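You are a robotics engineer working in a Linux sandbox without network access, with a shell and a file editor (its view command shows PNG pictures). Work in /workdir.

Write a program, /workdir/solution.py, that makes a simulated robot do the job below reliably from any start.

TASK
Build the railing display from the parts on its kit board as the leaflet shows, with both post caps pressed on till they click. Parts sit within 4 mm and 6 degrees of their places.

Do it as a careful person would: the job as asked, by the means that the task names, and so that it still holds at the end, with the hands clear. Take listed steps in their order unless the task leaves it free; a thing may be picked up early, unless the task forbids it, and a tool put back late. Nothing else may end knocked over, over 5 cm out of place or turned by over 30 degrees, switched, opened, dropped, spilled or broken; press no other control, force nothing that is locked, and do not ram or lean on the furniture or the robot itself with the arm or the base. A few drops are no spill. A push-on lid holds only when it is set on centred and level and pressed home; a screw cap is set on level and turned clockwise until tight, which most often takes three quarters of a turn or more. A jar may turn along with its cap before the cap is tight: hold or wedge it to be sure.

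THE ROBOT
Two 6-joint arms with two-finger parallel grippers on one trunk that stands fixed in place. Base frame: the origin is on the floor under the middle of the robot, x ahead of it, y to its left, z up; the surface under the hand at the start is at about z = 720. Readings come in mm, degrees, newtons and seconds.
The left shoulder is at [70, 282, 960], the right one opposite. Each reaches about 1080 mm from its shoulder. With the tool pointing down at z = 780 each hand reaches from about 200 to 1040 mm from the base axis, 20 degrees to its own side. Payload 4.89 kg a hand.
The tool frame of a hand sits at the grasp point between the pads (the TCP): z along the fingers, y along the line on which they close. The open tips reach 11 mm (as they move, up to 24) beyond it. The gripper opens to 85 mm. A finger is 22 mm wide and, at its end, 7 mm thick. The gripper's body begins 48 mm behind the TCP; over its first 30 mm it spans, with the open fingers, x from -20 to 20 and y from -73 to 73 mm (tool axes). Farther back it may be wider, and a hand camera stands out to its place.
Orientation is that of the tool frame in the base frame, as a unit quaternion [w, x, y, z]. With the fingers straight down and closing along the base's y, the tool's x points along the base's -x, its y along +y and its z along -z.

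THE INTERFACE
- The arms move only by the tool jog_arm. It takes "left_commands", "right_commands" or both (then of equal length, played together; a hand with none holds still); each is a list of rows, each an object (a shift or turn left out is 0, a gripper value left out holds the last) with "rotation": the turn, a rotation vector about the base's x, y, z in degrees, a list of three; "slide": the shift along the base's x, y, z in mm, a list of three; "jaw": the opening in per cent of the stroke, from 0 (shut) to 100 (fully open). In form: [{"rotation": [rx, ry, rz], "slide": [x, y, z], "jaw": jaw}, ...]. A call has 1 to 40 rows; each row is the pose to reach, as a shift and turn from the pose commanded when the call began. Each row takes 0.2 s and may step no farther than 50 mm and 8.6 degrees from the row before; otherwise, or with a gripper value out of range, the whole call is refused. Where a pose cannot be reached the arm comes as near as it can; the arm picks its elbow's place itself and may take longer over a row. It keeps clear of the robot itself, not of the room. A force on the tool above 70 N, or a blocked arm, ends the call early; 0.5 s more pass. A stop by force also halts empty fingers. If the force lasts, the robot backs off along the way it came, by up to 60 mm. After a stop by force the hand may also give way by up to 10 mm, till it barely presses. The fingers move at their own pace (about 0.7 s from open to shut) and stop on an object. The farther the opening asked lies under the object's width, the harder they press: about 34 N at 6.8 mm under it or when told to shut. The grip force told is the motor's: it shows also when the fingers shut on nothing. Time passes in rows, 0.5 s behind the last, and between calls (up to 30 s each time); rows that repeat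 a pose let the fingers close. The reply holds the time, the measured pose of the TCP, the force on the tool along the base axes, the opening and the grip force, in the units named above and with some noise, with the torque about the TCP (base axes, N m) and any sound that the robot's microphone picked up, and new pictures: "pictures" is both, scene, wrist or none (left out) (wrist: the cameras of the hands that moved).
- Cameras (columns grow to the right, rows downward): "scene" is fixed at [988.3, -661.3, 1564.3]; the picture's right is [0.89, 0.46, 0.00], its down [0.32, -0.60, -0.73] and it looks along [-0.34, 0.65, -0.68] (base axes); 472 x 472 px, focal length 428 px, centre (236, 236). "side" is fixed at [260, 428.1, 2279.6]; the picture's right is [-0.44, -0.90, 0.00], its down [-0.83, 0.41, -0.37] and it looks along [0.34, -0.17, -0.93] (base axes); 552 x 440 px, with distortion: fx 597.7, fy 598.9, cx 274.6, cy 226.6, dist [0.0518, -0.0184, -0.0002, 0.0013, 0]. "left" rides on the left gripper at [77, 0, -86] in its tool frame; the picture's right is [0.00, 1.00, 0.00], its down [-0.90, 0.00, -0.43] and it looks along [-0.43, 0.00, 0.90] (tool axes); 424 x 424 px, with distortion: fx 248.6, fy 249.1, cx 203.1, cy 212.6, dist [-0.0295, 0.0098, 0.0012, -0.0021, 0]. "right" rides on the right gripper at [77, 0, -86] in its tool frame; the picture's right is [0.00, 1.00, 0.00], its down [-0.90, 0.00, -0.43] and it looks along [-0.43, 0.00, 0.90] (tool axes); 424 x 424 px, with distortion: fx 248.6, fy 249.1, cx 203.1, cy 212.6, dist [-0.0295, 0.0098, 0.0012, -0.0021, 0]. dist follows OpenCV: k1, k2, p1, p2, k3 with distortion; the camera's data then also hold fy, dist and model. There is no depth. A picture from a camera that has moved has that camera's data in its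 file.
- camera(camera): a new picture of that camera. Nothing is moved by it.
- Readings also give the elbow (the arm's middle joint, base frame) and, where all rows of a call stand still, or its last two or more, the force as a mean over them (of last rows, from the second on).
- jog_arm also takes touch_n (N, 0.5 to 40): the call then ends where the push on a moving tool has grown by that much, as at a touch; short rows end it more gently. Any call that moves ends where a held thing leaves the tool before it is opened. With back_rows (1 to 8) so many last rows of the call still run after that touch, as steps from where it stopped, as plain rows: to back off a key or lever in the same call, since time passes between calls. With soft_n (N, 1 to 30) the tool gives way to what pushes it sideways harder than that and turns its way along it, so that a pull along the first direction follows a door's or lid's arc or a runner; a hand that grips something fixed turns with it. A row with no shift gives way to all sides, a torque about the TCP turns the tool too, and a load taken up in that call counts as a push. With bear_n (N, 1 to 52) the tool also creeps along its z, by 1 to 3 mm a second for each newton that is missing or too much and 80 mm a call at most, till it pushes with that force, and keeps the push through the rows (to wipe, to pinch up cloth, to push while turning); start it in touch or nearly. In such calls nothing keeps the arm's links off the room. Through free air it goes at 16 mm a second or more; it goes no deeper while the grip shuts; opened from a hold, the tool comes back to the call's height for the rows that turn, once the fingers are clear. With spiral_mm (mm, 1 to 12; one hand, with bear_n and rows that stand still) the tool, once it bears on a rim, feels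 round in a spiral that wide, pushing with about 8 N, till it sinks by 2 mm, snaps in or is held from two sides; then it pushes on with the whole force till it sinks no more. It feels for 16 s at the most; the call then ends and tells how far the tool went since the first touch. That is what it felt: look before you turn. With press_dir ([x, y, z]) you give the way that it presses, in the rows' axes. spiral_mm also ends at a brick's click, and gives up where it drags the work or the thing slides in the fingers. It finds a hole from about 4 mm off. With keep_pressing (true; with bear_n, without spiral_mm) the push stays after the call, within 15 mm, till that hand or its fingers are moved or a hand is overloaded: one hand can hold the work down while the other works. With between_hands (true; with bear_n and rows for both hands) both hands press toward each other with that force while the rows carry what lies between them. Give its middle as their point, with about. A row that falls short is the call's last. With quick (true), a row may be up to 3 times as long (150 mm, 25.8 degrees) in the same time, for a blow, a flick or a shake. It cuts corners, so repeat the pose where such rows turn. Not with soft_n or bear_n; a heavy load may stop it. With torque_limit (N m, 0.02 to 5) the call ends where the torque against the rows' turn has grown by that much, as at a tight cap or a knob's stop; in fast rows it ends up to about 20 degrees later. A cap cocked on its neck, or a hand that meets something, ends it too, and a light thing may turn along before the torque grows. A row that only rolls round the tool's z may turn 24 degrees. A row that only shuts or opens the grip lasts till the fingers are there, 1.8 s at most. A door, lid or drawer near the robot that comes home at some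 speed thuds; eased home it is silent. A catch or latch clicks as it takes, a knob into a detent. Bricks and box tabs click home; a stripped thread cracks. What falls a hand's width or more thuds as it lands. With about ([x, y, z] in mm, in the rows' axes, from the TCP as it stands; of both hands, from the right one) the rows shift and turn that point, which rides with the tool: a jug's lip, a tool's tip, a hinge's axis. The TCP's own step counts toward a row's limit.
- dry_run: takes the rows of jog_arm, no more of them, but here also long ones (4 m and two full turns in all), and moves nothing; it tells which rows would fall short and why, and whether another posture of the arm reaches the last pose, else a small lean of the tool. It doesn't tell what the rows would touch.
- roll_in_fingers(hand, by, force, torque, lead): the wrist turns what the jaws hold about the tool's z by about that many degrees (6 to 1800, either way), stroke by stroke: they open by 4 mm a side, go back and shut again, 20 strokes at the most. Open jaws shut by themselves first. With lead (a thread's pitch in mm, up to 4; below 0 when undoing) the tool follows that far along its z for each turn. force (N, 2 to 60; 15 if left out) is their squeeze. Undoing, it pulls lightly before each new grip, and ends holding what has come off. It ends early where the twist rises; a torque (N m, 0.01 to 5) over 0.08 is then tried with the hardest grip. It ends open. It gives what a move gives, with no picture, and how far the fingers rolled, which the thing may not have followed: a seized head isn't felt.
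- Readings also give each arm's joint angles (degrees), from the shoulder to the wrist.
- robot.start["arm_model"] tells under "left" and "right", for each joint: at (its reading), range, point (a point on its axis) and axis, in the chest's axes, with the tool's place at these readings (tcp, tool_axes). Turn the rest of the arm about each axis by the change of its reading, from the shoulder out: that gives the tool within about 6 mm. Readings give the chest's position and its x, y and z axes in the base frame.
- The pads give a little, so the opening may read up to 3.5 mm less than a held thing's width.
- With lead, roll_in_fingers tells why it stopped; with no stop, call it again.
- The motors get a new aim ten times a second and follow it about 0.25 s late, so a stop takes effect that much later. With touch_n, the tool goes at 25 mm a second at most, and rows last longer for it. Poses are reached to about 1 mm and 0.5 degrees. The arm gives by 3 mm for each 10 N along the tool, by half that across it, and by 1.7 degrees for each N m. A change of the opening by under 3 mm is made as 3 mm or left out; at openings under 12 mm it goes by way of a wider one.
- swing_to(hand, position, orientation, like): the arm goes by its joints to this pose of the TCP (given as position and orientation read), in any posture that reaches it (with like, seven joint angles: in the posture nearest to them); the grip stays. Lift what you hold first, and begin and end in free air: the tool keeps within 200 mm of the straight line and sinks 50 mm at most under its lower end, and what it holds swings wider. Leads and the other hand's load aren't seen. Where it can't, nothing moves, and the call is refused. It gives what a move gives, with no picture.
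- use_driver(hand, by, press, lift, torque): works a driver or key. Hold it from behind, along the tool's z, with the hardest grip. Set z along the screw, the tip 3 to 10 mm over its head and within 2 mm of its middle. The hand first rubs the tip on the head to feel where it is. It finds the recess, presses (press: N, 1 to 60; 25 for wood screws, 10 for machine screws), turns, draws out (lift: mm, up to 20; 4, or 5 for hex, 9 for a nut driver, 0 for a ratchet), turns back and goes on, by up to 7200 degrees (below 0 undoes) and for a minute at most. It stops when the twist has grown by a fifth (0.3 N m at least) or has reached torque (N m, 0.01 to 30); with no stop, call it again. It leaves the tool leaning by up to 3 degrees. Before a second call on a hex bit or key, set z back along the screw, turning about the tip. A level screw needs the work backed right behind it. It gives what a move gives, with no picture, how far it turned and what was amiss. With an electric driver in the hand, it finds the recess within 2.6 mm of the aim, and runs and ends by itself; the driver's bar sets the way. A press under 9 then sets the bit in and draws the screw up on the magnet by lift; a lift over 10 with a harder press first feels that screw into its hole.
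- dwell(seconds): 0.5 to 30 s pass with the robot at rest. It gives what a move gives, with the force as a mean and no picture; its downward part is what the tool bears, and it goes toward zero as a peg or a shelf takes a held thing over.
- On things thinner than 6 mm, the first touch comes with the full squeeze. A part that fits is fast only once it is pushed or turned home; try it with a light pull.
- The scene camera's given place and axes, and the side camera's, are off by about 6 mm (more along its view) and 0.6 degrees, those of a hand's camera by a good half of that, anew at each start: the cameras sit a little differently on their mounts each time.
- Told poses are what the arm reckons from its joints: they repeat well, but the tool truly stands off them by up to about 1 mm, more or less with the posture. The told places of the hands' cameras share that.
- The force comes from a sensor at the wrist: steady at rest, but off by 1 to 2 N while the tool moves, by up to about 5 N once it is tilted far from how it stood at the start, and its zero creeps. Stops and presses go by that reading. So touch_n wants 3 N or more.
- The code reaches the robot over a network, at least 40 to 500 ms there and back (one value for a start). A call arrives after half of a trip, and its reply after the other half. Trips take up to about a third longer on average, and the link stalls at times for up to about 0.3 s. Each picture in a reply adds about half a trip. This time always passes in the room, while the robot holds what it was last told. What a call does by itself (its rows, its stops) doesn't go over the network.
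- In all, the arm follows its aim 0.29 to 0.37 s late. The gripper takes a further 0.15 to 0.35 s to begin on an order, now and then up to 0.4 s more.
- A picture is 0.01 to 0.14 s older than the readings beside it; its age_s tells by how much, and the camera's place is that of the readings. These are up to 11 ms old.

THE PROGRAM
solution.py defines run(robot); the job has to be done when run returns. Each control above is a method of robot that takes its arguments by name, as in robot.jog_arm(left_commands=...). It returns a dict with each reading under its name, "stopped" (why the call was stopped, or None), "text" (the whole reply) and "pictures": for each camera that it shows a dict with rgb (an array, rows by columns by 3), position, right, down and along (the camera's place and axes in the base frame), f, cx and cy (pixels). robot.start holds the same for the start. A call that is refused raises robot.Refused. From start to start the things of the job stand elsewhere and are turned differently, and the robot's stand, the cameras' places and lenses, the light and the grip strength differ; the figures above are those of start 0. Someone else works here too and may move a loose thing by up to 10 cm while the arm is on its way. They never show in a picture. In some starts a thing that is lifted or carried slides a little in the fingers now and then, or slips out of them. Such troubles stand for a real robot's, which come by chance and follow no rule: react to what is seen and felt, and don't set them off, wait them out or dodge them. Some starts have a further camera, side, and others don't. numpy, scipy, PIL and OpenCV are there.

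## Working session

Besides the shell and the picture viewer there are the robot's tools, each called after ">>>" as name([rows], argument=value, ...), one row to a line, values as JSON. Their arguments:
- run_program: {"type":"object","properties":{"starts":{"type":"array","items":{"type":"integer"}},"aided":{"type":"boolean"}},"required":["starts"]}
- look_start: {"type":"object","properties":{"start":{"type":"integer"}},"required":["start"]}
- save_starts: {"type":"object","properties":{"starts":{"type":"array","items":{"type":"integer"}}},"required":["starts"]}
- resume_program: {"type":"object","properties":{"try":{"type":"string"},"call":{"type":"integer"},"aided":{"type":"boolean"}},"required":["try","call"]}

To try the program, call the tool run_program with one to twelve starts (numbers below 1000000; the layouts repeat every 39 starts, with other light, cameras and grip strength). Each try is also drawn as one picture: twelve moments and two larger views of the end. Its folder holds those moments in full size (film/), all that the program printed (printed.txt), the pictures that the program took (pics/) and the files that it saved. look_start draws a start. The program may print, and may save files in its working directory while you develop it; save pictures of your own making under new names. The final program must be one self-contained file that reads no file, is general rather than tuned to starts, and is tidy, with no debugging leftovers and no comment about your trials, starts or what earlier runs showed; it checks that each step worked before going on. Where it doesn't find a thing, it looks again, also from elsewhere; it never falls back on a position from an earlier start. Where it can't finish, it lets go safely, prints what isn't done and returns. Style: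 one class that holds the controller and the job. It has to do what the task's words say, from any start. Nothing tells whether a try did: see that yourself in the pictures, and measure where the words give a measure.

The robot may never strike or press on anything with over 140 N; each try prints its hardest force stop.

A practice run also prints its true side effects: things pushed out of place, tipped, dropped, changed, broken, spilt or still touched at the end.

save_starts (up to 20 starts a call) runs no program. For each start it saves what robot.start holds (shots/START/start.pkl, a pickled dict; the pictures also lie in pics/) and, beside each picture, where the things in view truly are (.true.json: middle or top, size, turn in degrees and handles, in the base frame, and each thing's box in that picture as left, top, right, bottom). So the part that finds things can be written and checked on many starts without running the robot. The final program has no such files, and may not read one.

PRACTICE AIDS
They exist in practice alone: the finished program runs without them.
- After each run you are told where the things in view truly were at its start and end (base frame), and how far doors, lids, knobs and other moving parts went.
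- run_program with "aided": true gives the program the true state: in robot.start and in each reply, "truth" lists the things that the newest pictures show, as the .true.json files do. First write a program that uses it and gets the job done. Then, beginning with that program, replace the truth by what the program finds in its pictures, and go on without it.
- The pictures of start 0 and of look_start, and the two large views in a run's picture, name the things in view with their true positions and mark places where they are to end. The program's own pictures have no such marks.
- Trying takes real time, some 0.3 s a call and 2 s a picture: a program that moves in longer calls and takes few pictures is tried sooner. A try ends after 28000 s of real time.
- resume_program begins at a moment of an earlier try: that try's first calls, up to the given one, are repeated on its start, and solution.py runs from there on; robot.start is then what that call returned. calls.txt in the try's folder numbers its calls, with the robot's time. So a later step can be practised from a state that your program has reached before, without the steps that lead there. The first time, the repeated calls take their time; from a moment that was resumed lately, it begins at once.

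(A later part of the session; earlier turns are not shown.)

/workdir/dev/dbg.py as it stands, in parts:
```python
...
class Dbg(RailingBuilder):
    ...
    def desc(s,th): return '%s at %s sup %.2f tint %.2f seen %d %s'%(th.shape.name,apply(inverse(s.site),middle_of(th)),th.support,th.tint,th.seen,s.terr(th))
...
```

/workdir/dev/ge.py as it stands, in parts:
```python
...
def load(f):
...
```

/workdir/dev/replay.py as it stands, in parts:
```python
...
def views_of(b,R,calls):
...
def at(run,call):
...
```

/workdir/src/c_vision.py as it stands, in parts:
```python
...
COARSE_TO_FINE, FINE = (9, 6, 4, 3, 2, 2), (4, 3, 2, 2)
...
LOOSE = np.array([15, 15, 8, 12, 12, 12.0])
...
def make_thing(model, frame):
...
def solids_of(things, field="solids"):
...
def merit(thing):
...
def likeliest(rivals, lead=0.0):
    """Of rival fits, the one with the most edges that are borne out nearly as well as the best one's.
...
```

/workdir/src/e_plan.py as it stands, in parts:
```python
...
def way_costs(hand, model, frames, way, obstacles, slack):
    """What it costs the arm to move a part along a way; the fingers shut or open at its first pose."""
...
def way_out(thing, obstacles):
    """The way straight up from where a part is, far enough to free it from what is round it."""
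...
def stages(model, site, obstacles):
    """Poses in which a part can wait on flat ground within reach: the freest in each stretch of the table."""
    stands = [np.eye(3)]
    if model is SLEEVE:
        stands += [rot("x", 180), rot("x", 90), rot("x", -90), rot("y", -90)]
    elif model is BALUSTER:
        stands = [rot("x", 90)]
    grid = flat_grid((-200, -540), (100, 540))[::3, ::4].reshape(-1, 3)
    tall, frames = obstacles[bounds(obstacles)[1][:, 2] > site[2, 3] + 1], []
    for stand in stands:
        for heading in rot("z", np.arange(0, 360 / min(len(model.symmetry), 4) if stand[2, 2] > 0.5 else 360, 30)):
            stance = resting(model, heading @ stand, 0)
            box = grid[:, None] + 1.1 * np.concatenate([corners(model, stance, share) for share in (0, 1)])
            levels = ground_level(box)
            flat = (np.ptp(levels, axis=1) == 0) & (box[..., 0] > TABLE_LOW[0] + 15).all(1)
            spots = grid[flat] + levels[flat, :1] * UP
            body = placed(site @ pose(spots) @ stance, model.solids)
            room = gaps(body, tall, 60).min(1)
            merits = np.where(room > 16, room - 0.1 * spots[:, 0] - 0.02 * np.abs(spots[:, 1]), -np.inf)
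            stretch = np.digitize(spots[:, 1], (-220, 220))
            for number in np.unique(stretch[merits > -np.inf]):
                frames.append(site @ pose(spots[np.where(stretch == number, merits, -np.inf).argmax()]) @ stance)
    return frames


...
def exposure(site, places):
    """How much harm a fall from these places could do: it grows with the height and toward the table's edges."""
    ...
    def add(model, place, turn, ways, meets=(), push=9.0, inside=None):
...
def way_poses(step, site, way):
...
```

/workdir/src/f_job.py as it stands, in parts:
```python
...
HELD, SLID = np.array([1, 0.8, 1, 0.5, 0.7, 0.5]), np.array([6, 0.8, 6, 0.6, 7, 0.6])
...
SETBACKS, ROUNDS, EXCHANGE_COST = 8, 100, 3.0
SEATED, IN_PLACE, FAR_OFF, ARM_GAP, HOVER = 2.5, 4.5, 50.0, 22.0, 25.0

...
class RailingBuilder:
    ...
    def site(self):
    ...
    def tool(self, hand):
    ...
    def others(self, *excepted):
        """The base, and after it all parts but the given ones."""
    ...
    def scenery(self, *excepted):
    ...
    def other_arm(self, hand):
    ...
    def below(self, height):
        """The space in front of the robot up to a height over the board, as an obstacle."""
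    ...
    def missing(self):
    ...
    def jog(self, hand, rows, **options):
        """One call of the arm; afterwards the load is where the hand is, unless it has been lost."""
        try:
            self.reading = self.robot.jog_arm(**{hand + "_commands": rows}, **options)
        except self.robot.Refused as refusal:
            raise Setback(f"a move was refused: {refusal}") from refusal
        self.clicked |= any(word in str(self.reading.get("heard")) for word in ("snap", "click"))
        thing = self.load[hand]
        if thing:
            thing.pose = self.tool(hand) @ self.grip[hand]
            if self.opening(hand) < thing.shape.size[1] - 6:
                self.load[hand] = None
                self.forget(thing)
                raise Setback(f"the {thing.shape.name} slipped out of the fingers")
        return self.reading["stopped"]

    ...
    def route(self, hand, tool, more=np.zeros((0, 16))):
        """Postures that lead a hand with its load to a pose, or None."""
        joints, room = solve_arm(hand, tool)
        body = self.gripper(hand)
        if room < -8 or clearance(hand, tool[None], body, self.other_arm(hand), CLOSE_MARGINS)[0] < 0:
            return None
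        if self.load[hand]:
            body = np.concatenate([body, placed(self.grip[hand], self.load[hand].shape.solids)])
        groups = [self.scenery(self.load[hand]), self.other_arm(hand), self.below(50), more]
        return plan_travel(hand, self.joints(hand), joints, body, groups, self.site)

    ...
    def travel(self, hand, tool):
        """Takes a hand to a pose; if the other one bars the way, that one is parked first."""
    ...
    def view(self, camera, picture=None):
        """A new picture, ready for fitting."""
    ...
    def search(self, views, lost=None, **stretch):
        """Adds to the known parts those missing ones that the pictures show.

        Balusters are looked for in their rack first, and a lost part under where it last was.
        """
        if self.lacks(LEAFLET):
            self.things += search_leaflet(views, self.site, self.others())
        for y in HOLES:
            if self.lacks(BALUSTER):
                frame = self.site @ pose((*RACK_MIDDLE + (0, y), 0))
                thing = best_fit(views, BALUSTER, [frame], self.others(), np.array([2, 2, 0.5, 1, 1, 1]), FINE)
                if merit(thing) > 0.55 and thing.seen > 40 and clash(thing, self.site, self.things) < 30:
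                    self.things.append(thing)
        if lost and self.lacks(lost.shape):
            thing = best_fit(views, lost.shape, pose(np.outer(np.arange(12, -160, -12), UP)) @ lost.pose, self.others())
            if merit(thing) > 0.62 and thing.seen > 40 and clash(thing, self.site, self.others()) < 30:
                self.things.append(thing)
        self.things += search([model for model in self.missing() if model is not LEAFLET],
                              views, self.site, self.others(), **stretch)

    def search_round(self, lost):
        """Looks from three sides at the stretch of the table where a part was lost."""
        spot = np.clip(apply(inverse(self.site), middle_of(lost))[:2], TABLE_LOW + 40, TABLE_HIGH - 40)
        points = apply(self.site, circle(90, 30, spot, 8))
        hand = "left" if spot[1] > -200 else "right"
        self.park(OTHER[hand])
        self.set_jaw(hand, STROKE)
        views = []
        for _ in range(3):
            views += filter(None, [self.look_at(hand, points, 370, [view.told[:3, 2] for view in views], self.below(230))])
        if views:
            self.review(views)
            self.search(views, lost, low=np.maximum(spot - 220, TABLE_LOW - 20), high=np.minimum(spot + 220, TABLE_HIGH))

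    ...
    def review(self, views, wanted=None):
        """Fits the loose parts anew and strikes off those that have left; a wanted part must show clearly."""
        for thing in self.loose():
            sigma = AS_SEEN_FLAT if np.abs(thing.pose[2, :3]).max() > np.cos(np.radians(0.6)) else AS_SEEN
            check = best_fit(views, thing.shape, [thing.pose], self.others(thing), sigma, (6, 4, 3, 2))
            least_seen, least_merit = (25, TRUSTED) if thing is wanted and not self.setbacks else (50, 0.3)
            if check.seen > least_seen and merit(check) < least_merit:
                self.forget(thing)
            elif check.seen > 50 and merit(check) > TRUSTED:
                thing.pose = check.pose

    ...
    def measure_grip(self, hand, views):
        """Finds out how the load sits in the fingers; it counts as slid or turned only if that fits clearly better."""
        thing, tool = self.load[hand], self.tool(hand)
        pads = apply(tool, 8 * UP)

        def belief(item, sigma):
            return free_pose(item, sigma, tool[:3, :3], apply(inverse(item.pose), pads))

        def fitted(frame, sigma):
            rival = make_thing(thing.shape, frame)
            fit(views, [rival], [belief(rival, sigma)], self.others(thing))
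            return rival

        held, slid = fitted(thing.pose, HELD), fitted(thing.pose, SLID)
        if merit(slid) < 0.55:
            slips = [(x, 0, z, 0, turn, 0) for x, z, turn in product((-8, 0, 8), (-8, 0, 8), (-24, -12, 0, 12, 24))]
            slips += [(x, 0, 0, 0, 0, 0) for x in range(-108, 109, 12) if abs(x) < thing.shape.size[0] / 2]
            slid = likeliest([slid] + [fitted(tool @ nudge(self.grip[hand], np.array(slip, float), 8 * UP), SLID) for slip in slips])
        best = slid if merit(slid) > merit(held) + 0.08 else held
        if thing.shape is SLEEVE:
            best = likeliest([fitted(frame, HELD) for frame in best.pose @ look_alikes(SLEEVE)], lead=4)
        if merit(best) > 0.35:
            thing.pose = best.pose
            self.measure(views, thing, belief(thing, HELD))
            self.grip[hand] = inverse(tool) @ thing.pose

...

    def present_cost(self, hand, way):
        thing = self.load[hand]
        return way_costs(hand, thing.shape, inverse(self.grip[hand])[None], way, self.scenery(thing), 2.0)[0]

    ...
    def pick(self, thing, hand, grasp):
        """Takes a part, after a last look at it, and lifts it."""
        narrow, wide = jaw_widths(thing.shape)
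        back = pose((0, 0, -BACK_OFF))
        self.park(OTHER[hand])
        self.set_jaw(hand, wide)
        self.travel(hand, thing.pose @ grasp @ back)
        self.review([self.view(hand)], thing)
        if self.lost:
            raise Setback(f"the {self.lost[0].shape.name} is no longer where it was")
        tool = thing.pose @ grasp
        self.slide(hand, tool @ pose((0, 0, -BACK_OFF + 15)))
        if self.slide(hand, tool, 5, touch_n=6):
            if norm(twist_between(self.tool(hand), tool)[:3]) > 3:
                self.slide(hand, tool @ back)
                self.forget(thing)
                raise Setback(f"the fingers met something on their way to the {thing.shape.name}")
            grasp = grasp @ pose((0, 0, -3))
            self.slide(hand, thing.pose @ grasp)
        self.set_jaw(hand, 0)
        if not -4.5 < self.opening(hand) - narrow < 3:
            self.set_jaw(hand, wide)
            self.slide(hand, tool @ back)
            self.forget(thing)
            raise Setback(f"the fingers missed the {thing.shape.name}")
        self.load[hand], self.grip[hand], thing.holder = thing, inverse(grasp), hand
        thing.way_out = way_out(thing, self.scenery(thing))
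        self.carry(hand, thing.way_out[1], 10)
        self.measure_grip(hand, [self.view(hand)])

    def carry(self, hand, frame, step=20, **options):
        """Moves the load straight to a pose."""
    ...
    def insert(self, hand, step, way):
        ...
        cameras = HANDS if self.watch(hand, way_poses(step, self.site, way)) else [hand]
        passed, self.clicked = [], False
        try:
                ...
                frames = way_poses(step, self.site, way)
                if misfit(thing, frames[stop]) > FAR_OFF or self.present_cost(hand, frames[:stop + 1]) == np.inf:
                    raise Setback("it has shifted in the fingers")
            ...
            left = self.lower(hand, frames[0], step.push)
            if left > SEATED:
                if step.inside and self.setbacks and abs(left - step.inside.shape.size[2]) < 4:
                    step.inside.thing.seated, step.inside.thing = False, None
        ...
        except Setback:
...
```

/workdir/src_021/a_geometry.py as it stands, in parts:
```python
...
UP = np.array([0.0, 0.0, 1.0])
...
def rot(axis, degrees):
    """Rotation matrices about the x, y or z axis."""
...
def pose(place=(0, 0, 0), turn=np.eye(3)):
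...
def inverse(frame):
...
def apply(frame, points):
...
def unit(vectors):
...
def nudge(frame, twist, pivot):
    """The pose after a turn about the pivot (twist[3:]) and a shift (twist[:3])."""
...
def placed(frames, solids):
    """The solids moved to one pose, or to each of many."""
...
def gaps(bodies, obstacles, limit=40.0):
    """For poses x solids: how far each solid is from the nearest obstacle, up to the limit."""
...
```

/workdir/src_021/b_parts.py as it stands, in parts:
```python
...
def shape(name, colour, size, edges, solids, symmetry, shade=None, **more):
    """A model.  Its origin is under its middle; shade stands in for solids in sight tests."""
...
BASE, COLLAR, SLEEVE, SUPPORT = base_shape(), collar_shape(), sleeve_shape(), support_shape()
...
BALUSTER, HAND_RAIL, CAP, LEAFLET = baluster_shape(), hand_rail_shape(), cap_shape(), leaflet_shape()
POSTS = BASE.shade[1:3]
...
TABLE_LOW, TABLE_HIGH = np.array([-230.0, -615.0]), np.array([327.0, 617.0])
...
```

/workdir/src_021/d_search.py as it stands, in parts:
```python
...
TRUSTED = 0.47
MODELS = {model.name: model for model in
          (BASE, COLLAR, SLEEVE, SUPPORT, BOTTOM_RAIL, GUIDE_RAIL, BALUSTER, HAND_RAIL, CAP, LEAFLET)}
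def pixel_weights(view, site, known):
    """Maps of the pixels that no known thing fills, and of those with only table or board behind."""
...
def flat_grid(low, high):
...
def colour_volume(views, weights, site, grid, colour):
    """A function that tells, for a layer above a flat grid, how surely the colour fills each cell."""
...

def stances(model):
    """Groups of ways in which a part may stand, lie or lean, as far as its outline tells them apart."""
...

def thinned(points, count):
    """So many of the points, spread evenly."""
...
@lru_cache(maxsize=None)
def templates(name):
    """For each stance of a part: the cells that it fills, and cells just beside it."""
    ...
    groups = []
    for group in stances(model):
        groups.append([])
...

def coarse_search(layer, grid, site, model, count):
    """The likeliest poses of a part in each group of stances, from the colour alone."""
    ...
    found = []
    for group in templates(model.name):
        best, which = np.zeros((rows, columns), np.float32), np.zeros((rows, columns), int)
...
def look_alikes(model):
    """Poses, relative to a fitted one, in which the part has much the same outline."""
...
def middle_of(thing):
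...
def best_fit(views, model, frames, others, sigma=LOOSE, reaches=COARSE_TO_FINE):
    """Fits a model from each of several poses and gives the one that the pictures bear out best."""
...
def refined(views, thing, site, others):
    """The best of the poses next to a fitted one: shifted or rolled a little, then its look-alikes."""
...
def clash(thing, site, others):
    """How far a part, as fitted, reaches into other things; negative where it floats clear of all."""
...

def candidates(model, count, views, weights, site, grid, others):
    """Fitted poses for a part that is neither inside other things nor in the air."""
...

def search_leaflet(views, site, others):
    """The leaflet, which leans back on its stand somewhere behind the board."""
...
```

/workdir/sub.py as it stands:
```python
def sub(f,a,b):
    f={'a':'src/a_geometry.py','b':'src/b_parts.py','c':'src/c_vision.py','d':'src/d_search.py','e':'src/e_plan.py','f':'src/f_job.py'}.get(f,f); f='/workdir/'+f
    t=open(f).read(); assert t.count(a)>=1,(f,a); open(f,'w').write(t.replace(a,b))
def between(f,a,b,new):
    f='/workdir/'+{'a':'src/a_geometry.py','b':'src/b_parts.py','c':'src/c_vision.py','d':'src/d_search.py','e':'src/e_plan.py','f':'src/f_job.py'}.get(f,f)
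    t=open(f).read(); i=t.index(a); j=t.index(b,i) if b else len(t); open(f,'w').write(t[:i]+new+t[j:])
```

View /workdir/v/a.png

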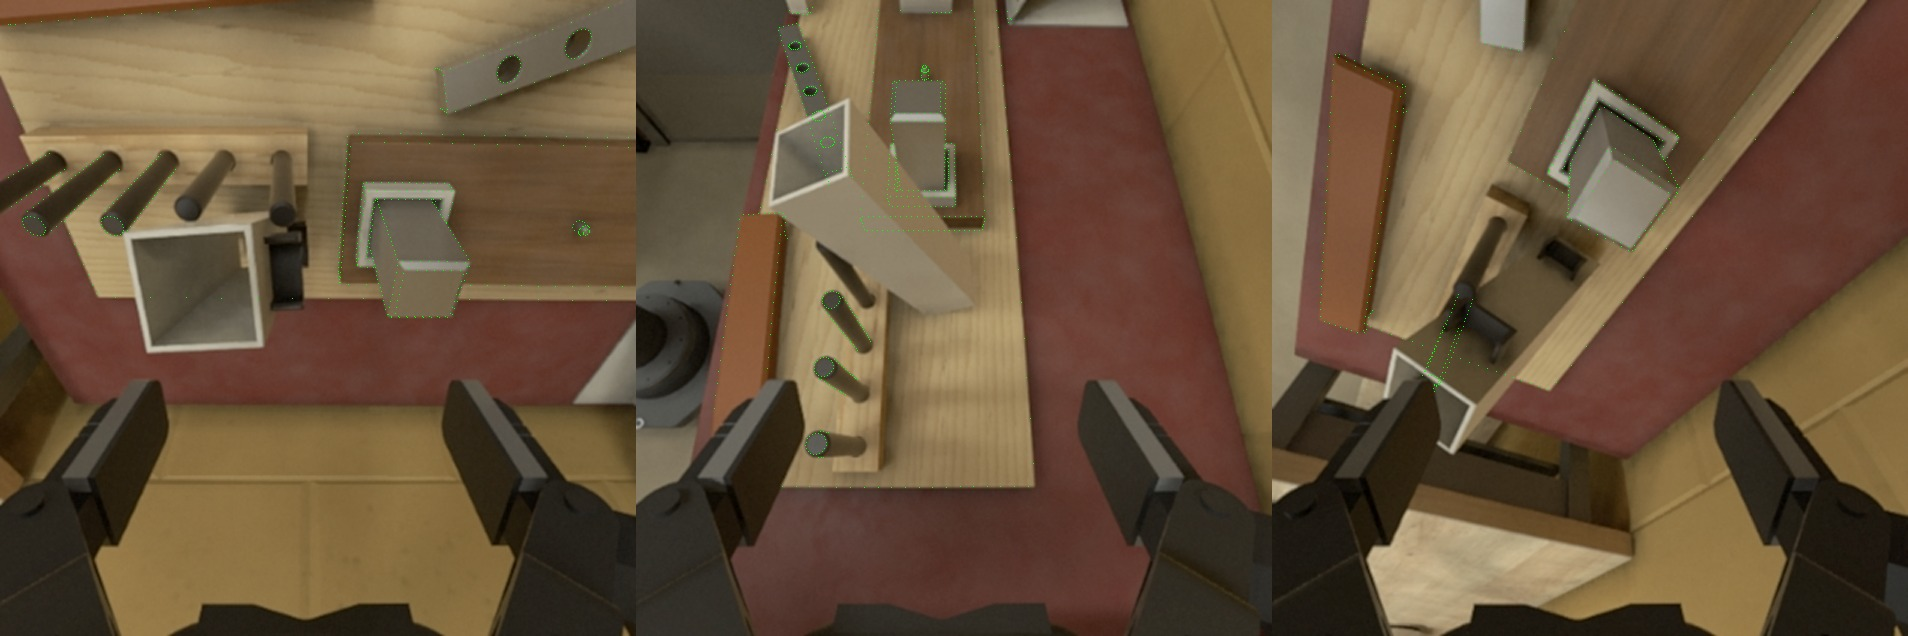

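```bash
cd /workdir; python - <<'E'
from sub import *
between('d','def stances(model):','def thinned(','''def stances(model, tilted):
    """Groups of ways in which a part may stand or lie flat, or else lean, as far as its outline tells them apart."""
    def headings(first, last, step):
        return rot("z", np.arange(first, last, step))

    if not tilted:
        lying = rot("x", 90)
        return {"base": [headings(-45, 46, 5)], "collar": [headings(0, 90, 10)], "cap": [headings(0, 90, 15)],
                "support": [[np.eye(3)], headings(0, 180, 20) @ lying],
                "baluster": [[np.eye(3)], headings(0, 180, 5) @ lying],
                "sleeve": [headings(0, 90, 15), headings(0, 180, 5) @ lying]}.get(model.name, [headings(0, 180, 3)])
    upright = rot("y", 90 * (model.size[0] > 100))
    spins = headings(0, 90, 90 if len(model.symmetry) > 4 else 30 if model is SLEEVE else 45)
    step = {"sleeve": 11, "baluster": 6}.get(model.name, 7 if model.size[0] > 100 else 22)
    return [[heading @ rot("x", lean) @ spin @ upright for spin in spins
             for heading in headings(0, 360, 360 / round(360 * np.sin(np.radians(lean)) / step))]
            for lean in np.arange(step if upright[0, 0] > 0.5 else 27, 89, step)]


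''')
sub('d','def templates(name):','def templates(name, tilted):')
sub('d','for group in stances(model):','for group in stances(model, tilted):')
sub('d','def coarse_search(layer, grid, site, model, count):','def coarse_search(layer, grid, site, model, count, tilted=False):')
sub('d','for group in templates(model.name):','for group in templates(model.name, tilted):')
between('d','def candidates(model, count','def search_leaflet(','''def candidates(model, count, views, weights, site, grid, others, tilted):
    """Fitted poses for a part that is neither inside other things nor in the air."""
    layer = colour_volume(views, weights, site, grid, model.colour)
    rough = [frame for frame in coarse_search(layer, grid, site, model, count + 2, tilted)
             if clash(make_thing(model, frame), site, others) < 25]
    found, distinct = [], []
    for thing in sorted((best_fit(views, model, [frame], others) for frame in rough), key=merit, reverse=True)[:8 * count]:
        if len(distinct) < count and merit(thing) > 0.12 and clash(thing, site, others + distinct) < 20:
            thing = refined(views, thing, site, others + distinct)
            if merit(thing) > TRUSTED and abs(clash(thing, site, others + distinct)) < 6 and thing.seen > 30:
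                found.append(thing)
                if merit(thing) > 0.6:
                    distinct.append(thing)
    return found


def search(models, views, site, others, low=TABLE_LOW - 20, high=TABLE_HIGH):
    """Looks for a list of parts in a stretch of the table, for clear and flat ones first; what is found is masked."""
    wanted, found, grid = Counter(model.name for model in models), [], flat_grid(low, high)

    @lru_cache(maxsize=None)
    def rivals(tilted, masked):
        known = others + found[:masked]
        solids = np.concatenate([placed(site, POSTS), solids_of(known[1:], "shade")])
        weights = [pixel_weights(view, site, solids) for view in views]
        return [thing for name, count in (+wanted).items()
                for thing in candidates(MODELS[name], count, views, weights, site, grid, known, tilted)]

    for demand, tilted in ((0.65, False), (0.6, False), (0.6, True), (0.53, False), (0.53, True), (TRUSTED, False)):
        for thing in sorted(rivals(tilted, len(found)), key=merit, reverse=True) if +wanted else ():
            if wanted[thing.shape.name] and merit(thing) > demand and clash(thing, site, others + found) < 6:
                wanted[thing.shape.name] -= 1
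                found.append(thing)
    return found


''')
sub('f','''            check = best_fit(views, thing.shape, [thing.pose], self.others(thing), sigma, (6, 4, 3, 2))
''','''            check = best_fit(views, thing.shape, [thing.pose], self.others(thing), sigma, (6, 4, 3, 2))
            if check.seen > 50 and merit(check) < 0.55:
                shifted = best_fit(views, thing.shape, [thing.pose], self.others(thing), LOOSE / 2)
                check = shifted if merit(shifted) > max(merit(check) + 0.15, 0.6) else check
''')
sub('f','''self.others(), np.array([2, 2, 0.5, 1, 1, 1]), FINE)''','''self.others(), np.array([3, 3, 0.5, 2, 2, 1]))''')
E
cd dev; cat > t1.py <<'E'
from replay import *
import d_search
for m in (SLEEVE,BALUSTER,HAND_RAIL,CAP,SUPPORT): print(m.name,[len(g) for g in stances(m,True)])
b,R=at('024_start9',116); b.save=lambda:None
V=views_of(b,R,[119,121,123]); print(len(V))
t0=time.process_time(); b.review(V); print([t.shape.name for t in b.lost])
n=len(b.things); b.search(V,b.lost[0],low=np.array([-230,-480.]),high=np.array([220,-40.]))
for t in b.things[n:]: print(b.desc(t))
print(b.missing() and [m.name for m in b.missing()],time.process_time()-t0)
E
python ../dev/show.py 024_start9 116 124 all | cut -c1-100 | head -14; python t1.py
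```

```text
 #116 t268 r n18 p[829.1 -73.3 1111.2] f[0.6 -1.4 -1.8] w0.8 row 13: held thing left tool heard: thu
PRINT sleeve: sleeve slipped out of fingers; trying again
=== STEP sleeve [0. -170. 28.] call 116 real 295 cpu 36
 #117 t270 r n1 jaw85 p[828.9 -73.5 1111.4] f[0.4 -1.2 -1.4] w85.1 
 #118 t272 r n5 p[746.7 -73.1 1020.] f[0.1 -0.9 -1.] w85.1 
 #120 t278 r n24 p[832.6 -279.5 1007.5] f[-0.4 -1.5 -2.2] w85.1 
 #122 t282 r n15 p[789.7 1.3 1020.1] f[-0.1 -0.4 0.] w85.1 
 review [] GONE ['baluster', 'baluster']
 missing ['sleeve', 'baluster', 'baluster'] cpu 48
 #124 t295 r n1 jaw85 p[789.7 1.1 1019.7] f[-0.4 -0.2 0.2] w85.1 
sleeve [18, 36, 54, 69, 81, 90, 96, 99]
baluster [6, 12, 19, 24, 30, 35, 40, 45, 49, 52, 55, 57, 59, 60]
hand rail [46, 58, 68, 76, 84, 90, 96, 100, 102]
cap [12, 22, 30, 32]
support [6, 11, 15, 16]
3
['sleeve', 'baluster', 'baluster']
sleeve at [ -14.2 -301.7  111.8] sup 0.66 tint 0.69 seen 507 vs truth [ 0.1  0.2 -0.1] yaw 94.5/94 tilt 23.0/23
['baluster', 'baluster'] 21.642959677
```

```bash
cd /workdir; n=$(grep -m1 "STEP support" runs/024_start18/log.txt | sed 's/.*call \([0-9]*\).*/\1/'); python dev/show.py 024_start18 $((n+9)) $((n+42)) all | grep -v "review \[\]" | cut -c1-200; python dev/show.py 024_start27 80 190 | grep -v "grip change" | cut -c1-170 | head -50
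```

```text
 #171 t386 l n18 p[813.5 186.8 820.9] f[0. -0.2 0.9] w23.2 
 #172 t393 r n31 p[678.3 183.4 874.5] f[0.3 1.3 0.1] w85.3 
 measure #175 support at [0.2 -0.2 74.6] sup 0.63 tint 0.81 seen 85 vs truth [0.7 -1.3 3.6] yaw -0.4/-13 tilt 0.5/0 drift [-0.1 0.1 0.4] [-0.4 -0. 0.3]
 grip change [0.9 -0.3 0.2 -0. 0. -0.]
 #176 t394 l n1 p[813.8 187.3 820.8] f[-0.2 -0.4 1.] w23.2 
 #177 t395 l n1 p[812.6 187.7 820.5] f[0.1 -0.2 0.7] w23.2 
 #178 t396 l n1 p[814. 187.8 821.2] f[-0.3 -0.3 0.4] w23.2 
 #179 t400 l n13 touch9.0 soft3 p[813.9 187.6 799.7] f[-0.6 -0.7 1.9] w23.2 row 13: TOUCH 
 #180 t407 l n3 bear9.0 spiral3 p[812.5 186.1 799.5] f[0.3 0.4 1.3] w23.2 row 3: it sank and bears again, or is held from two sides left tool went since first touch: [-1.5, -1.4, 0.0]
 #181 t409 l n3 touch9.0 soft3 p[812.7 186.2 799.5] f[-2.2 -0.3 8.8] w23.2 
 #182 t414 l n3 bear9.0 spiral3 p[814.3 187.3 799.5] f[-1.8 -0.7 2.] w23.2 row 3: it sank and bears again, or is held from two sides left tool went since first touch: [1.5, 1.3, 0.1]
 #183 t416 l n3 touch9.0 soft3 p[814.3 187.3 799.5] f[-0.7 -0.7 1.8] w23.2 row 3: TOUCH 
 #184 t424 l n3 bear9.0 spiral3 p[812.8 185.9 799.6] f[0.3 0.6 1.] w23.2 row 3: it sank and bears again, or is held from two sides left tool went since first touch: [-1.5, -1.4, 0.0]
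 #185 t425 l n3 touch9.0 soft3 p[812.9 186. 799.6] f[-2.3 -0.3 8.5] w23.2 
 #186 t427 l n4 p[813.6 187.5 816.9] f[-0.2 -0.5 0.5] w23.2 
PRINT support: it stuck 2.9 mm above its place; trying again
=== STEP support [0. 0. 28.] call 186 real 415 cpu 41
 #187 t428 l n2 p[813.6 187.3 820.6] f[-0.5 -0.4 0.3] w23.2 
 #188 t429 r n2 p[678.4 183.2 874.3] f[0.5 1.4 0.3] w85.3 
 measure #191 support at [0.3 -0.5 74.3] sup 0.64 tint 0.84 seen 86 vs truth [0.8 -0.6 3.3] yaw -0.2/-13 tilt 0.4/1 drift [-0.1 0.1 0.3] [-0.1 -0.1 0.4]
 grip change [0.1 -0. 0.1 0. 0.1 0.]
 #192 t430 l n1 p[813.1 188. 820.7] f[-0.1 -0.1 0.5] w23.2 
 #193 t432 l n1 p[813. 188. 820.5] f[-0.3 -0.2 0.3] w23.2 
 #194 t432 l n1 p[814.4 187.9 820.2] f[-0.6 -0.2 0.5] w23.2 
 #195 t436 l n13 touch9.0 soft3 p[814. 187.4 799.5] f[-2.1 -0.9 7.] w23.2 
 #196 t453 l n3 bear9.0 spiral3 p[813.8 187. 799.5] f[-9.4 -3. 10.1] w23.2 left tool went since first touch: [-0.2, -0.4, 0.0]
 #197 t454 l n3 touch9.0 soft3 p[813.8 187. 799.5] f[-10.6 -2.6 16.3] w23.2 
 #198 t471 l n3 bear9.0 spiral3 p[810.8 187.6 800.1] f[-13.7 -6.6 9.3] w23.2 left tool went since first touch: [-3.3, 0.6, 0.6]
 #199 t473 l n3 touch9.0 soft3 p[810.9 187.7 800.] f[-16.7 -5. 17.7] w23.2 
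 #200 t477 l n3 bear9.0 spiral3 p[808. 186.5 800.6] f[2.3 -0.9 1.9] w23.2 row 3: it sank and bears again, or is held from two sides left tool went since first touch: [-2.7, -1.2, 0.5]
 #201 t479 l n4 touch9.0 soft3 p[808.1 186.5 800.6] f[1.1 -0.9 2.4] w23.2 row 4: TOUCH 
 #202 t480 l n4 p[815.2 188.1 819.5] f[-0.4 -0.4 0.3] w23.2 
PRINT support: it stuck 4.2 mm above its place; trying again
=== STEP support [0. 0. 28.] call 202 real 477 cpu 42
 #203 t482 l n2 p[813. 188. 821.3] f[0. -0.2 0.4] w23.2 
 #82 t249 l n4 touch5.0 soft3 p[831.7 12.4 782.7] f[1.1 0.2 1.5] w74.0 
 measure #86 collar at [-0.6 -170.4 37.7] sup 0.81 tint 0.85 seen 128 vs truth [-1. 0.4 0.7] yaw 0.0/-90 tilt 0.5/0 drift [0.3 0. 0.4] [0.2 0.2 -0.]
 inspect collar misfit 1.4 [-0.6 -0.4 0.7] views 2
=== STEP sleeve [0. 170. 28.] call 86 real 283 cpu 35
PICK left sleeve at [64.7 -310.2 110.3] sup 0.73 tint 0.79 seen 1271 vs truth [-0.8 0.4 0.2] yaw 179.8/180 tilt 0.1/0 grasp [9.7 0. 205.6] z [0.9 -0. -0.5] x [-0.5 0. -0.
 measure #95 sleeve at [66.8 -308.7 154.] sup 0.79 tint 0.75 seen 81 vs truth [-0.7 0.9 -0.1] yaw 179.7/180 tilt 0.2/1 drift [-0. -0. 0.]
 measure #100 sleeve at [0.5 170.4 257.4] sup 0.72 tint 0.79 seen 264 vs truth [-0.4 0.1 0.4] yaw -89.7/-90 tilt 0.3/1 drift [-0.1 0.1 0.3] [0.3 -0.1 -0.]
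 #104 t302 l n34 touch9.0 soft3 p[863.3 342.3 982.4] f[-1.6 -1.1 1.2] w56.0 row 29: TOUCH 
 #105 t320 l n3 bear9.0 spiral3 p[862.8 342. 982.2] f[3. 0. 4.8] w56.0 left tool went since first touch: [-0.5, -0.3, -0.1]
 #106 t322 l n11 touch9.0 soft3 p[863. 341.9 982.2] f[-0.5 -0.7 0.9] w56.0 row 5: TOUCH 
 #107 t340 l n3 bear9.0 spiral3 p[861.3 341.7 982.5] f[6.9 -0.9 6.2] w56.0 left tool went since first touch: [-1.8, -0.2, 0.0]
 #108 t342 l n12 touch9.0 soft3 p[861.8 341.8 982.] f[1.2 -0.7 2.2] w56.0 row 5: TOUCH 
 #109 t359 l n3 bear9.0 spiral3 p[862.9 342.9 981.9] f[-8.5 -1.7 6.3] w56.0 left tool went since first touch: [1.0, 1.1, -0.2]
 #110 t361 l n11 touch9.0 soft3 p[862.7 342.9 982.] f[-1. -0.8 2.4] w56.0 row 5: TOUCH 
PRINT sleeve: it stuck 17.7 mm above its place; trying again
=== STEP sleeve [0. 170. 28.] call 111 real 383 cpu 36
 measure #116 sleeve at [-1.1 168.4 257.] sup 0.71 tint 0.80 seen 261 vs truth [-0. 0.1 -0.] yaw -90.1/-90 tilt 0.6/1 drift [0.1 0. 0.4] [0.3 0.1 -0.1]
 #120 t382 l n34 touch9.0 soft3 p[863.1 343.3 982.1] f[-0.8 -0.9 0.4] w56.0 row 29: TOUCH 
 #121 t400 l n3 bear9.0 spiral3 p[862.7 342.8 981.8] f[1.3 3.1 7.9] w56.0 left tool went since first touch: [-0.4, -0.5, -0.3]
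 #122 t402 l n11 touch9.0 soft3 p[862.7 342.8 981.8] f[1.1 -0.1 1.8] w56.0 row 5: TOUCH 
 #123 t420 l n3 bear9.0 spiral3 p[862.3 344.5 981.4] f[6.2 -2.5 4.1] w56.0 left tool went since first touch: [-0.7, 1.7, -0.3]
 #124 t421 l n11 touch9.0 soft3 p[862.6 344.6 981.3] f[0.4 -1.4 1.3] w56.0 row 4: TOUCH 
 #125 t439 l n3 bear9.0 spiral3 p[859.8 347.6 981.2] f[4.2 -2. 5.3] w56.0 left tool went since first touch: [-2.9, 3.1, -0.3]
 #126 t441 l n11 touch9.0 soft3 p[860.1 347.7 981.] f[1. -1.4 0.1] w56.0 row 5: TOUCH 
PRINT sleeve: it stuck 17.1 mm above its place; trying again
=== STEP collar [0. 170. 28.] call 127 real 473 cpu 36
SETDOWN
 measure #130 sleeve at [-34. 449.2 155.3] sup 0.74 tint 0.71 seen 76 vs truth [-0.3 0.2 -0.5] yaw -120.6/-121 tilt 1.3/1 drift [-0. 0. 0.]
 #134 t471 l n26 touch4 p[827.1 628.2 935.5] f[0.3 0.1 0.4] w56.0 row 26: TOUCH 
=== STEP collar [0. 170. 28.] call 137 real 503 cpu 40
PICK left collar at [0.3 173.1 37.6] sup 0.78 tint 0.93 seen 67 vs truth [-0.8 0.8 0.6] yaw -1.1/88 tilt 0.2/0 grasp [-30.1 0. 22.4] z [0.5 -0. -0.9] x [-0.9 0. -0.5]
 review [('cap', ([-1.5, -0.9, -0.1, 0. , -0. , 0.6])), ('cap', ([-0.4, -0.5, -0.5, 0.9, 0.2, 0.9]))] []
 measure #145 collar at [1.5 174.9 161.5] sup 0.57 tint 0.90 seen 98 vs truth [0.6 0.6 0.5] yaw -2.2/88 tilt 0.3/0 drift [-0.2 -0.1 0.2]
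 measure #150 collar at [-0.5 170.1 157.8] sup 0.65 tint 0.94 seen 172 vs truth [-0.5 0.8 0.8] yaw -0.1/90 tilt 0.4/0 drift [0. -0.3 0.1] [0.5 0. 0.2]
 measure #156 collar at [0.1 169.7 46.4] sup 0.76 tint 0.91 seen 115 vs truth [0. 0.4 0.4] yaw -0.2/90 tilt 0.4/0 drift [0. -0.1 0.4] [0.6 0. -0.]
 #160 t524 l n5 touch5.0 soft3 p[831.5 352.8 782.6] f[1.9 0.5 0.5] w74.0 
 measure #164 collar at [-0.4 170.6 37.7] sup 0.80 tint 0.89 seen 150 vs truth [-0.5 1.3 0.7] yaw 0.3/90 tilt 0.7/0 drift [0.3 -0. 0.2] [0.6 0.1 -0.]
 inspect collar misfit 1.6 [-0.4 0.6 0.7] views 2
=== STEP sleeve [0. 170. 28.] call 164 real 537 cpu 41
PICK left sleeve at [-32.4 452.8 110.1] sup 0.74 tint 0.71 seen 76 vs truth [-0.6 -0.3 0.2] yaw -119.9/-120 tilt 0.1/0 grasp [2.9 0. 210.8] z [0.1 0.2 -1.] x [-0.5 -0.8 -
 review [('cap', ([1.4, 0.7, -0.1, -0. , 0. , -0.4]))] []
 measure #173 sleeve at [-30.6 455.1 154.3] sup 0.71 tint 0.83 seen 219 vs truth [0.2 1. -0.6] yaw -119.9/-120 tilt 0.6/1 drift [-0.1 0.1 -0.]
 measure #178 sleeve at [0.2 168.7 256.7] sup 0.70 tint 0.80 seen 332 vs truth [-0.7 0.4 0.7] yaw -90.1/-90 tilt 0.1/0 drift [-0.3 -0.1 0.1] [0.4 -0.1 -0.2]
 #182 t581 l n34 touch9.0 soft3 p[862.6 349.9 970.4] f[-0.1 -0.9 3.3] w56.0 
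 measure #186 sleeve at [-0.2 169.4 138.5] sup 0.69 tint 0.87 seen 325 vs truth [-0.2 1.1 0.5] yaw -90.0/-90 tilt 0.1/0 drift [-0.5 0.5 0.1] [0.2 -0. -0.2]
 inspect sleeve misfit 1.1 [-0.2 -0.6 0.5] views 2
=== STEP sleeve [0. -170. 28.] call 186 real 569 cpu 42
PICK right sleeve at [41.8 -455.7 110.2] sup 0.80 tint 0.84 seen 691 vs truth [-0.7 1.5 0.] yaw 47.1/48 tilt 0.0/0 grasp [0. 5.6 209.7] z [0.4 -0.3 -0.9] x [-0.6 0.6 -0.5
```

```bash
cd /workdir; grep -h "inspect collar" runs/02[04]*/log.txt | awk '{print $4}' | sort -n | tr '\n' ' '; echo; grep -B1 -m1 "inspect collar" runs/024_start27/log.txt | cut -c1-150;  python dev/show.py 024_start27 40 58 all | cut -c1-170; for n in sleeve support bottom guide baluster hand cap; do echo -n "$n: "; grep -h "inspect $n" runs/02[04]*/log.txt | sed 's/.*misfit \([0-9.]*\).*/\1/' | sort -n | tail -6 | tr '\n' ' '; echo; done; grep -c "spiral" runs/024*/log.txt | tr '\n' ' '
```

```text
0.7 0.8 0.8 0.8 0.9 1.0 1.1 1.1 1.1 1.2 1.2 1.3 1.3 1.3 1.3 1.3 1.4 1.4 1.4 1.4 1.4 1.4 1.6 1.6 1.6 1.6 1.7 1.7 1.7 1.7 1.8 1.8 1.8 1.9 2.0 2.1 2.1 2.1 2.2 2.5 2.5 2.6 2.6 3.5 
 measure #58 collar at [  1.3 172.   38.2] sup 0.67 tint 0.73 seen 140 vs truth [-0.8 -1.3  1.2] yaw -1.1/89 tilt 0.2/0 drift [-0.3  0.2  0.6] [ 0.3 -
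 inspect collar misfit 3.5 [1.3 2.  1.2] views 2
 #40 t144 r n30 p[863.5 111. 970.4] f[0.8 -0.9 0.6] w85.2 
 measure #43 collar at [-1.3 172.1 158.8] sup 0.62 tint 0.85 seen 121 vs truth [-1.3 0.8 0.8] yaw 0.2/90 tilt 0.7/1 drift [-0.1 -0.4 0.5] [0.2 -0.2 -0.3]
 grip change [0.4 0.9 -2.6 0. -1. -0.3]
 #44 t148 l n1 p[864. 357.9 899.4] f[-0.4 0.3 0.7] w74.0 
 #45 t149 l n1 p[864. 358. 898.4] f[-1.1 0.5 0.9] w74.0 
 #46 t151 l n1 p[863.4 357.2 898.7] f[-0.5 0.5 0.5] w74.0 
 #47 t157 l n26 touch14 p[863.7 357.8 784.9] f[-0.4 -0.1 0.8] w74.0 
 measure #49 collar at [-0.4 169.1 44.2] sup 0.64 tint 0.71 seen 84 vs truth [-1.5 -0.2 1.2] yaw 0.5/90 tilt 0.1/2 drift [-0.2 -0.5 0.1] [0.2 -0.2 -0.2]
 grip change [1.4 0.4 0.3 0.1 0.1 -0.4]
 #50 t160 l n1 p[864.6 358.5 783.9] f[-1.2 0. 1.5] w74.0 
 #51 t161 l n1 p[863.7 359.2 784.] f[-0.9 0.1 0.7] w74.0 
 #52 t162 l n1 p[864.4 358.5 783.8] f[-0.3 -0.3 1.] w74.0 
 #53 t164 l n5 touch5.0 soft3 p[864.8 358.6 780.2] f[-0.7 0.4 1.9] w74.0 row 5: TOUCH 
 #54 t182 l n3 bear5.0 spiral3 p[864.6 361.4 779.2] f[-2.3 -0.5 5.6] w74.0 left tool went since first touch: [-0.3, 2.8, -1.0]
 #55 t185 l n1 jaw85 p[864.6 361.3 779.1] f[-1.2 0.1 1.] w85.2 
 #56 t187 l n6 p[865.1 422.9 811.1] f[-0.8 -0.1 0.4] w85.2 
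 measure #58 collar at [1.3 172. 38.2] sup 0.67 tint 0.73 seen 140 vs truth [-0.8 -1.3 1.2] yaw -1.1/89 tilt 0.2/0 drift [-0.3 0.2 0.6] [0.3 -0.2 -0.2]
 inspect collar misfit 3.5 [1.3 2. 1.2] views 2
=== STEP collar [0. -170. 28.] call 58 real 246 cpu 34
PICK left collar at [-33.8 287.1 8.1] sup 0.85 tint 0.95 seen 379 vs truth [0.2 0.8 -0.8] yaw 5.6/-174 tilt 0.4/0 grasp [0. 30.1 22.4] z [0.1 -0.5 -0.9] x [-0.1 0.9 -0.5]
sleeve: 1.4 1.4 1.5 1.6 1.7 1.7 
support: 0.8 1.0 1.0 1.0 1.1 1.1 
bottom: 1.0 1.0 1.1 1.1 1.4 1.5 
guide: 1.4 1.5 1.6 1.7 1.8 2.5 
baluster: 2.1 2.3 2.4 2.7 3.0 3.1 
hand: 1.9 1.9 2.0 2.1 2.3 9.3 
cap: 0.3 0.3 0.4 0.4 0.4 0.6 
runs/024_start15/log.txt:0 runs/024_start16/log.txt:0 runs/024_start17/log.txt:0 runs/024_start18/log.txt:9 runs/024_start20/log.txt:0 runs/024_start21/log.txt:0 runs/024_start22/log.txt:0 runs/024_start23/log.txt:0 runs/024_start24/log.txt:0 runs/024_start26/log.txt:0 runs/024_start27/log.txt:7 runs/024_start9/log.txt:0 
```

```bash
cd /workdir; python - <<'E'
from sub import *
sub('f','SEATED, IN_PLACE, FAR_OFF, ARM_GAP, HOVER = 2.5, 4.5, 50.0, 22.0, 25.0','SEATED, IN_PLACE, FAR_OFF, ARM_GAP, HOVER, SAG = 6.0, 4.5, 50.0, 22.0, 25.0, 25.0')
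sub('f','            if left > SEATED:\n','            if left > SEATED + self.setbacks:\n')
between('f','        held, slid = fitted(thing.pose, HELD)','        if merit(best) > 0.35:','''        downward = unit(tool[2, 1] * tool[:3, 1] - UP)
        held = fitted(thing.pose, HELD)
        slid = likeliest([fitted(pose(depth * downward) @ thing.pose, SLID) for depth in range(0, 36, 7)], lead=1)
        if merit(slid) < 0.55:
            slips = [(x, 0, z, 0, turn, 0) for x, z, turn in product((-9, 0, 9), (-9, 0, 9, 18), range(-36, 37, 12))]
            slips += [(x, 0, 0, 0, 0, 0) for x in range(-108, 109, 12) if abs(x) < thing.shape.size[0] / 2]
            slid = likeliest([slid] + [fitted(tool @ nudge(self.grip[hand], np.array(slip, float), 8 * UP), SLID)
                                       for slip in slips])
        best = slid if merit(slid) > merit(held) + 0.08 else held
        if thing.shape is SLEEVE:
            turned = [fitted(frame, HELD) for frame in best.pose @ look_alikes(SLEEVE)[1:]]
            best = likeliest([best] + [rival for rival in turned if rival.seen > 100 and merit(rival) > 0.58], lead=4)
''')
sub('f','''            body = np.concatenate([body, placed(self.grip[hand], self.load[hand].shape.solids)])
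        groups = [self.scenery(self.load[hand]), self.other_arm(hand), self.below(50), more]''','''            grips = pose(np.outer((0, -SAG), self.tool(hand)[2, :3])) @ self.grip[hand]
            body = np.concatenate([body, *placed(grips, self.load[hand].shape.solids)])
        groups = [self.scenery(self.load[hand]), self.other_arm(hand), self.below(36), more]''')
sub('f','"""Postures that lead a hand with its load to a pose, or None."""','"""Postures that lead a hand with its load to a pose, or None; the load has room to slide down in the fingers."""')
sub('f','''    def present_cost(self, hand, way):
        thing = self.load[hand]
        return way_costs(hand, thing.shape, inverse(self.grip[hand])[None], way, self.scenery(thing), 2.0)[0]''','''    def can_carry(self, hand, way, slack=0.0):
        thing = self.load[hand]
        return way_costs(hand, thing.shape, inverse(self.grip[hand])[None], way, self.scenery(thing), slack)[0] < np.inf''')
sub('f','self.present_cost(hand, frames[:stop + 1]) == np.inf','not self.can_carry(hand, frames[:stop + 1], 2.0)')
sub('f','''        thing.way_out = way_out(thing, self.scenery(thing))
        self.carry(hand, thing.way_out[1], 10)
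        self.measure_grip(hand, [self.view(hand)])
''','''        self.lift(hand)
        self.measure_grip(hand, [self.view(hand)])

    def lift(self, hand):
        """Lifts the load free; near the table's edge it is drawn inward as it rises, where there is room."""
        thing, around = self.load[hand], self.scenery(self.load[hand])
        spot = apply(inverse(self.site), middle_of(thing))[:2]
        inward = self.site[:3, :2] @ np.clip(np.clip(spot, TABLE_LOW + 110, TABLE_HIGH - 110) - spot, -50, 50)
        slant = pose(np.outer((0, 0.2, 0.5, 1), inward + 45 * UP)) @ thing.pose
        free = gaps(placed(slant[1:], thing.shape.solids), around).min() > 5 and self.can_carry(hand, slant)
        thing.way_out = way_out(thing, around)
        self.carry(hand, (slant if free else thing.way_out)[-1], 10)
''')
sub('f','''        thing = self.load[hand]
        self.travel(hand, way_poses(step, self.site, way)[-1] @ inverse(self.grip[hand]))
''','''        thing, higher = self.load[hand], [*way, np.add(way[-1], (0, SAG, 0))]
        if self.can_carry(hand, way_poses(step, self.site, higher)[-2:]):
            way = higher
        self.travel(hand, way_poses(step, self.site, way)[-1] @ inverse(self.grip[hand]))
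''')
sub('e','''            merits = np.where(room > 16, room - 0.1 * spots[:, 0] - 0.02 * np.abs(spots[:, 1]), -np.inf)
''','''            risk = exposure(site, apply(site, spots + apply(stance, model.middle)))
            merits = np.where(room > 16, room - 2 * risk - 0.1 * spots[:, 0] - 0.02 * np.abs(spots[:, 1]), -np.inf)
''')
sub('f','''        for _ in range(3):
            values = (table + grasps.costs + onward).min((1, 2)) + EXCHANGE_COST
''','''        risks = exposure(self.site, np.reshape([apply(frame, model.middle) for frame in frames], (-1, 3)))
        for _ in range(3):
            values = (table + grasps.costs + onward).min((1, 2)) + EXCHANGE_COST + 0.1 * risks
''')
E
cat dev/sv.py; cat dev/ge.py | head -40
```

```text
"""offline survey from a tape"""
from replay import *
from tools import save,bright,up
def survey_views(run,verbose=False):
    os.makedirs('/tmp/w%d'%os.getpid(),exist_ok=True); os.chdir('/tmp/w%d'%os.getpid()); R=Replay(run); b=Dbg(R); b.overlay=lambda *a:None
    b.find_base()
    calls=[n for n,(k,a,r) in enumerate(R.tape[:28],1) if k=='cam']
    V=views_of(b,R,calls)
    T=[]
    for t in [t for v in V for t in v.truth or []]+list(R.start.get('truth') or []):
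        if not any(t['name']==o['name'] and norm(np.subtract(t['centre'],o['centre']))<5 for o in T): T.append(t)
    b.robot.truth=T
    return b,V
def draw(v,things,k=1.5,col=(0,255,0),crop=None):
    im=np.ascontiguousarray(up(bright(v.rgb,.75),k))
    for _,t,e in edge_pairs([v],things,[]):
        for p in (project(v,camera_pose(v),apply(t.pose,t.shape.points[e.index]))[0]+.5)*k: cv2.circle(im,(int(p[0]),int(p[1])),0 if k<2.5 else 1,col,-1)
    return im
def grid(n,ims,cols):
    ims=list(ims)
    while len(ims)%cols: ims.append(ims[0]*0)
    save(n,np.vstack([np.hstack(ims[j:j+cols]) for j in range(0,len(ims),cols)]))
def crops(V,things,centre,n=6,half=80,k=2.6):
    out=[]
    for v in V:
        p,ok=project(v,camera_pose(v),centre[None])
        if ok[0]:
            im=np.pad(draw(v,things,k),((300,300),(300,300),(0,0))); x,y=(p[0]*k+300).astype(int); h=int(half*k)
            out.append((norm(p[0]-212)+norm(camera_pose(v)[:3,3]-centre),im[y-h:y+h,x-h:x+h]))
    return [o[1] for o in sorted(out,key=lambda o:o[0])[:n]]
def report(b,allp=False):
    out=[]
    for th in b.things:
        T=[t for t in b.robot.truth if NM.get(t['name'])==th.shape.name]
        c=apply(th.pose,th.shape.middle+([9,0,0] if th.shape is SLEEVE else 0))
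        if th.shape is LEAFLET: continue
        if not T: out.append('?'+b.desc(th)); continue
        t=min(T,key=lambda t:norm(c-t['centre'])); tilt=angle_between(th.pose[:3,2],UP)
        dt=abs(tilt-t['tilt'])
        if th.shape in (BALUSTER,SUPPORT,COLLAR): dt=min(dt,abs(180-tilt-t['tilt']))
        if allp or norm(c-t['centre'])>3 or dt>3 or merit(th)<.55: out.append(('BAD ' if norm(c-t['centre'])>3 or dt>3 else 'low ')+b.desc(th))
    return out
if __name__=='__main__':
    for run in sys.argv[1:]:
        t0=time.process_time(); b,V=survey_views(run); b.calibrate(V,COARSE_TO_FINE); b.search(V); b.calibrate(V,FINE)
        print(run,'missing',[m.name for m in b.missing()],'cpu %.0f'%(time.process_time()-t0),flush=True)
        for l in report(b): print('   ',l)
        b.robot.n=0; b.save(); os.rename('state000.pkl','/workdir/surv/%s.pkl'%run.split('start')[-1])
"""evaluate measure_grip variants on stored inputs"""
from replay import *
class U(pickle.Unpickler):
    def persistent_load(_,n): return MODELS[n]
class R0:
    start={}; Refused=Exception
def load(f):
    D=U(open(f,'rb')).load(); b=RailingBuilder(R0()); vars(b).update(D['state']); b.reading=D['reading']
    V=[]
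    for v in D['views']:
        w=make_view(dict(right=v.told[:3,0],down=v.told[:3,1],along=v.told[:3,2],position=v.told[:3,3],rgb=v.rgb,f=1,cx=0,cy=0),v.hand,v.mount,v.robot)
        v.shades,v.tints=w.shades,w.tints; V.append(v)
    return b,D['hand'],V,D['truth']
def err(th,T):
    T=[t for t in T or [] if NM.get(t['name'])==th.shape.name]
    if not T: return None
    c=apply(th.pose,th.shape.middle+([9,0,0] if th.shape is SLEEVE else 0)); t=min(T,key=lambda t:norm(c-t['centre']))
    tilt=angle_between(th.pose[:3,2],UP); dt=min(abs(tilt-t['tilt']),abs(180-tilt-t['tilt']))
    if norm(c-t['centre'])>40: return None
    return np.r_[c-t['centre'],dt]
if __name__=='__main__':
  for f in sorted(glob.glob('/workdir/grips/*.pkl'))[int(sys.argv[1])::2]:
    b,hand,V,T=load(f); thing=b.load[hand]; tool=b.tool(hand); P=thing.pose.copy(); out=[]
    for sig in (np.array([1,.8,1,.5,.7,.5]),IN_HAND):
        r=make_thing(thing.shape,P)
        fit(V,[r],[free_pose(r,sig,tool[:3,:3],apply(inverse(r.pose),tool[:3,3]+8*tool[:3,2]))],b.others(thing))
        out.append((r,err(r,T)))
    d=twist_between(inverse(tool)@out[0][0].pose,inverse(tool)@out[1][0].pose,apply(inverse(b.grip[hand]),(0,0,8)))
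    if norm(d)>1.0: print(f[19:-4],thing.shape.name[:6],len(V),'d',d,*['| m%.2f s%d e%s'%(merit(r),r.seen,e) for r,e in out],flush=True)
```

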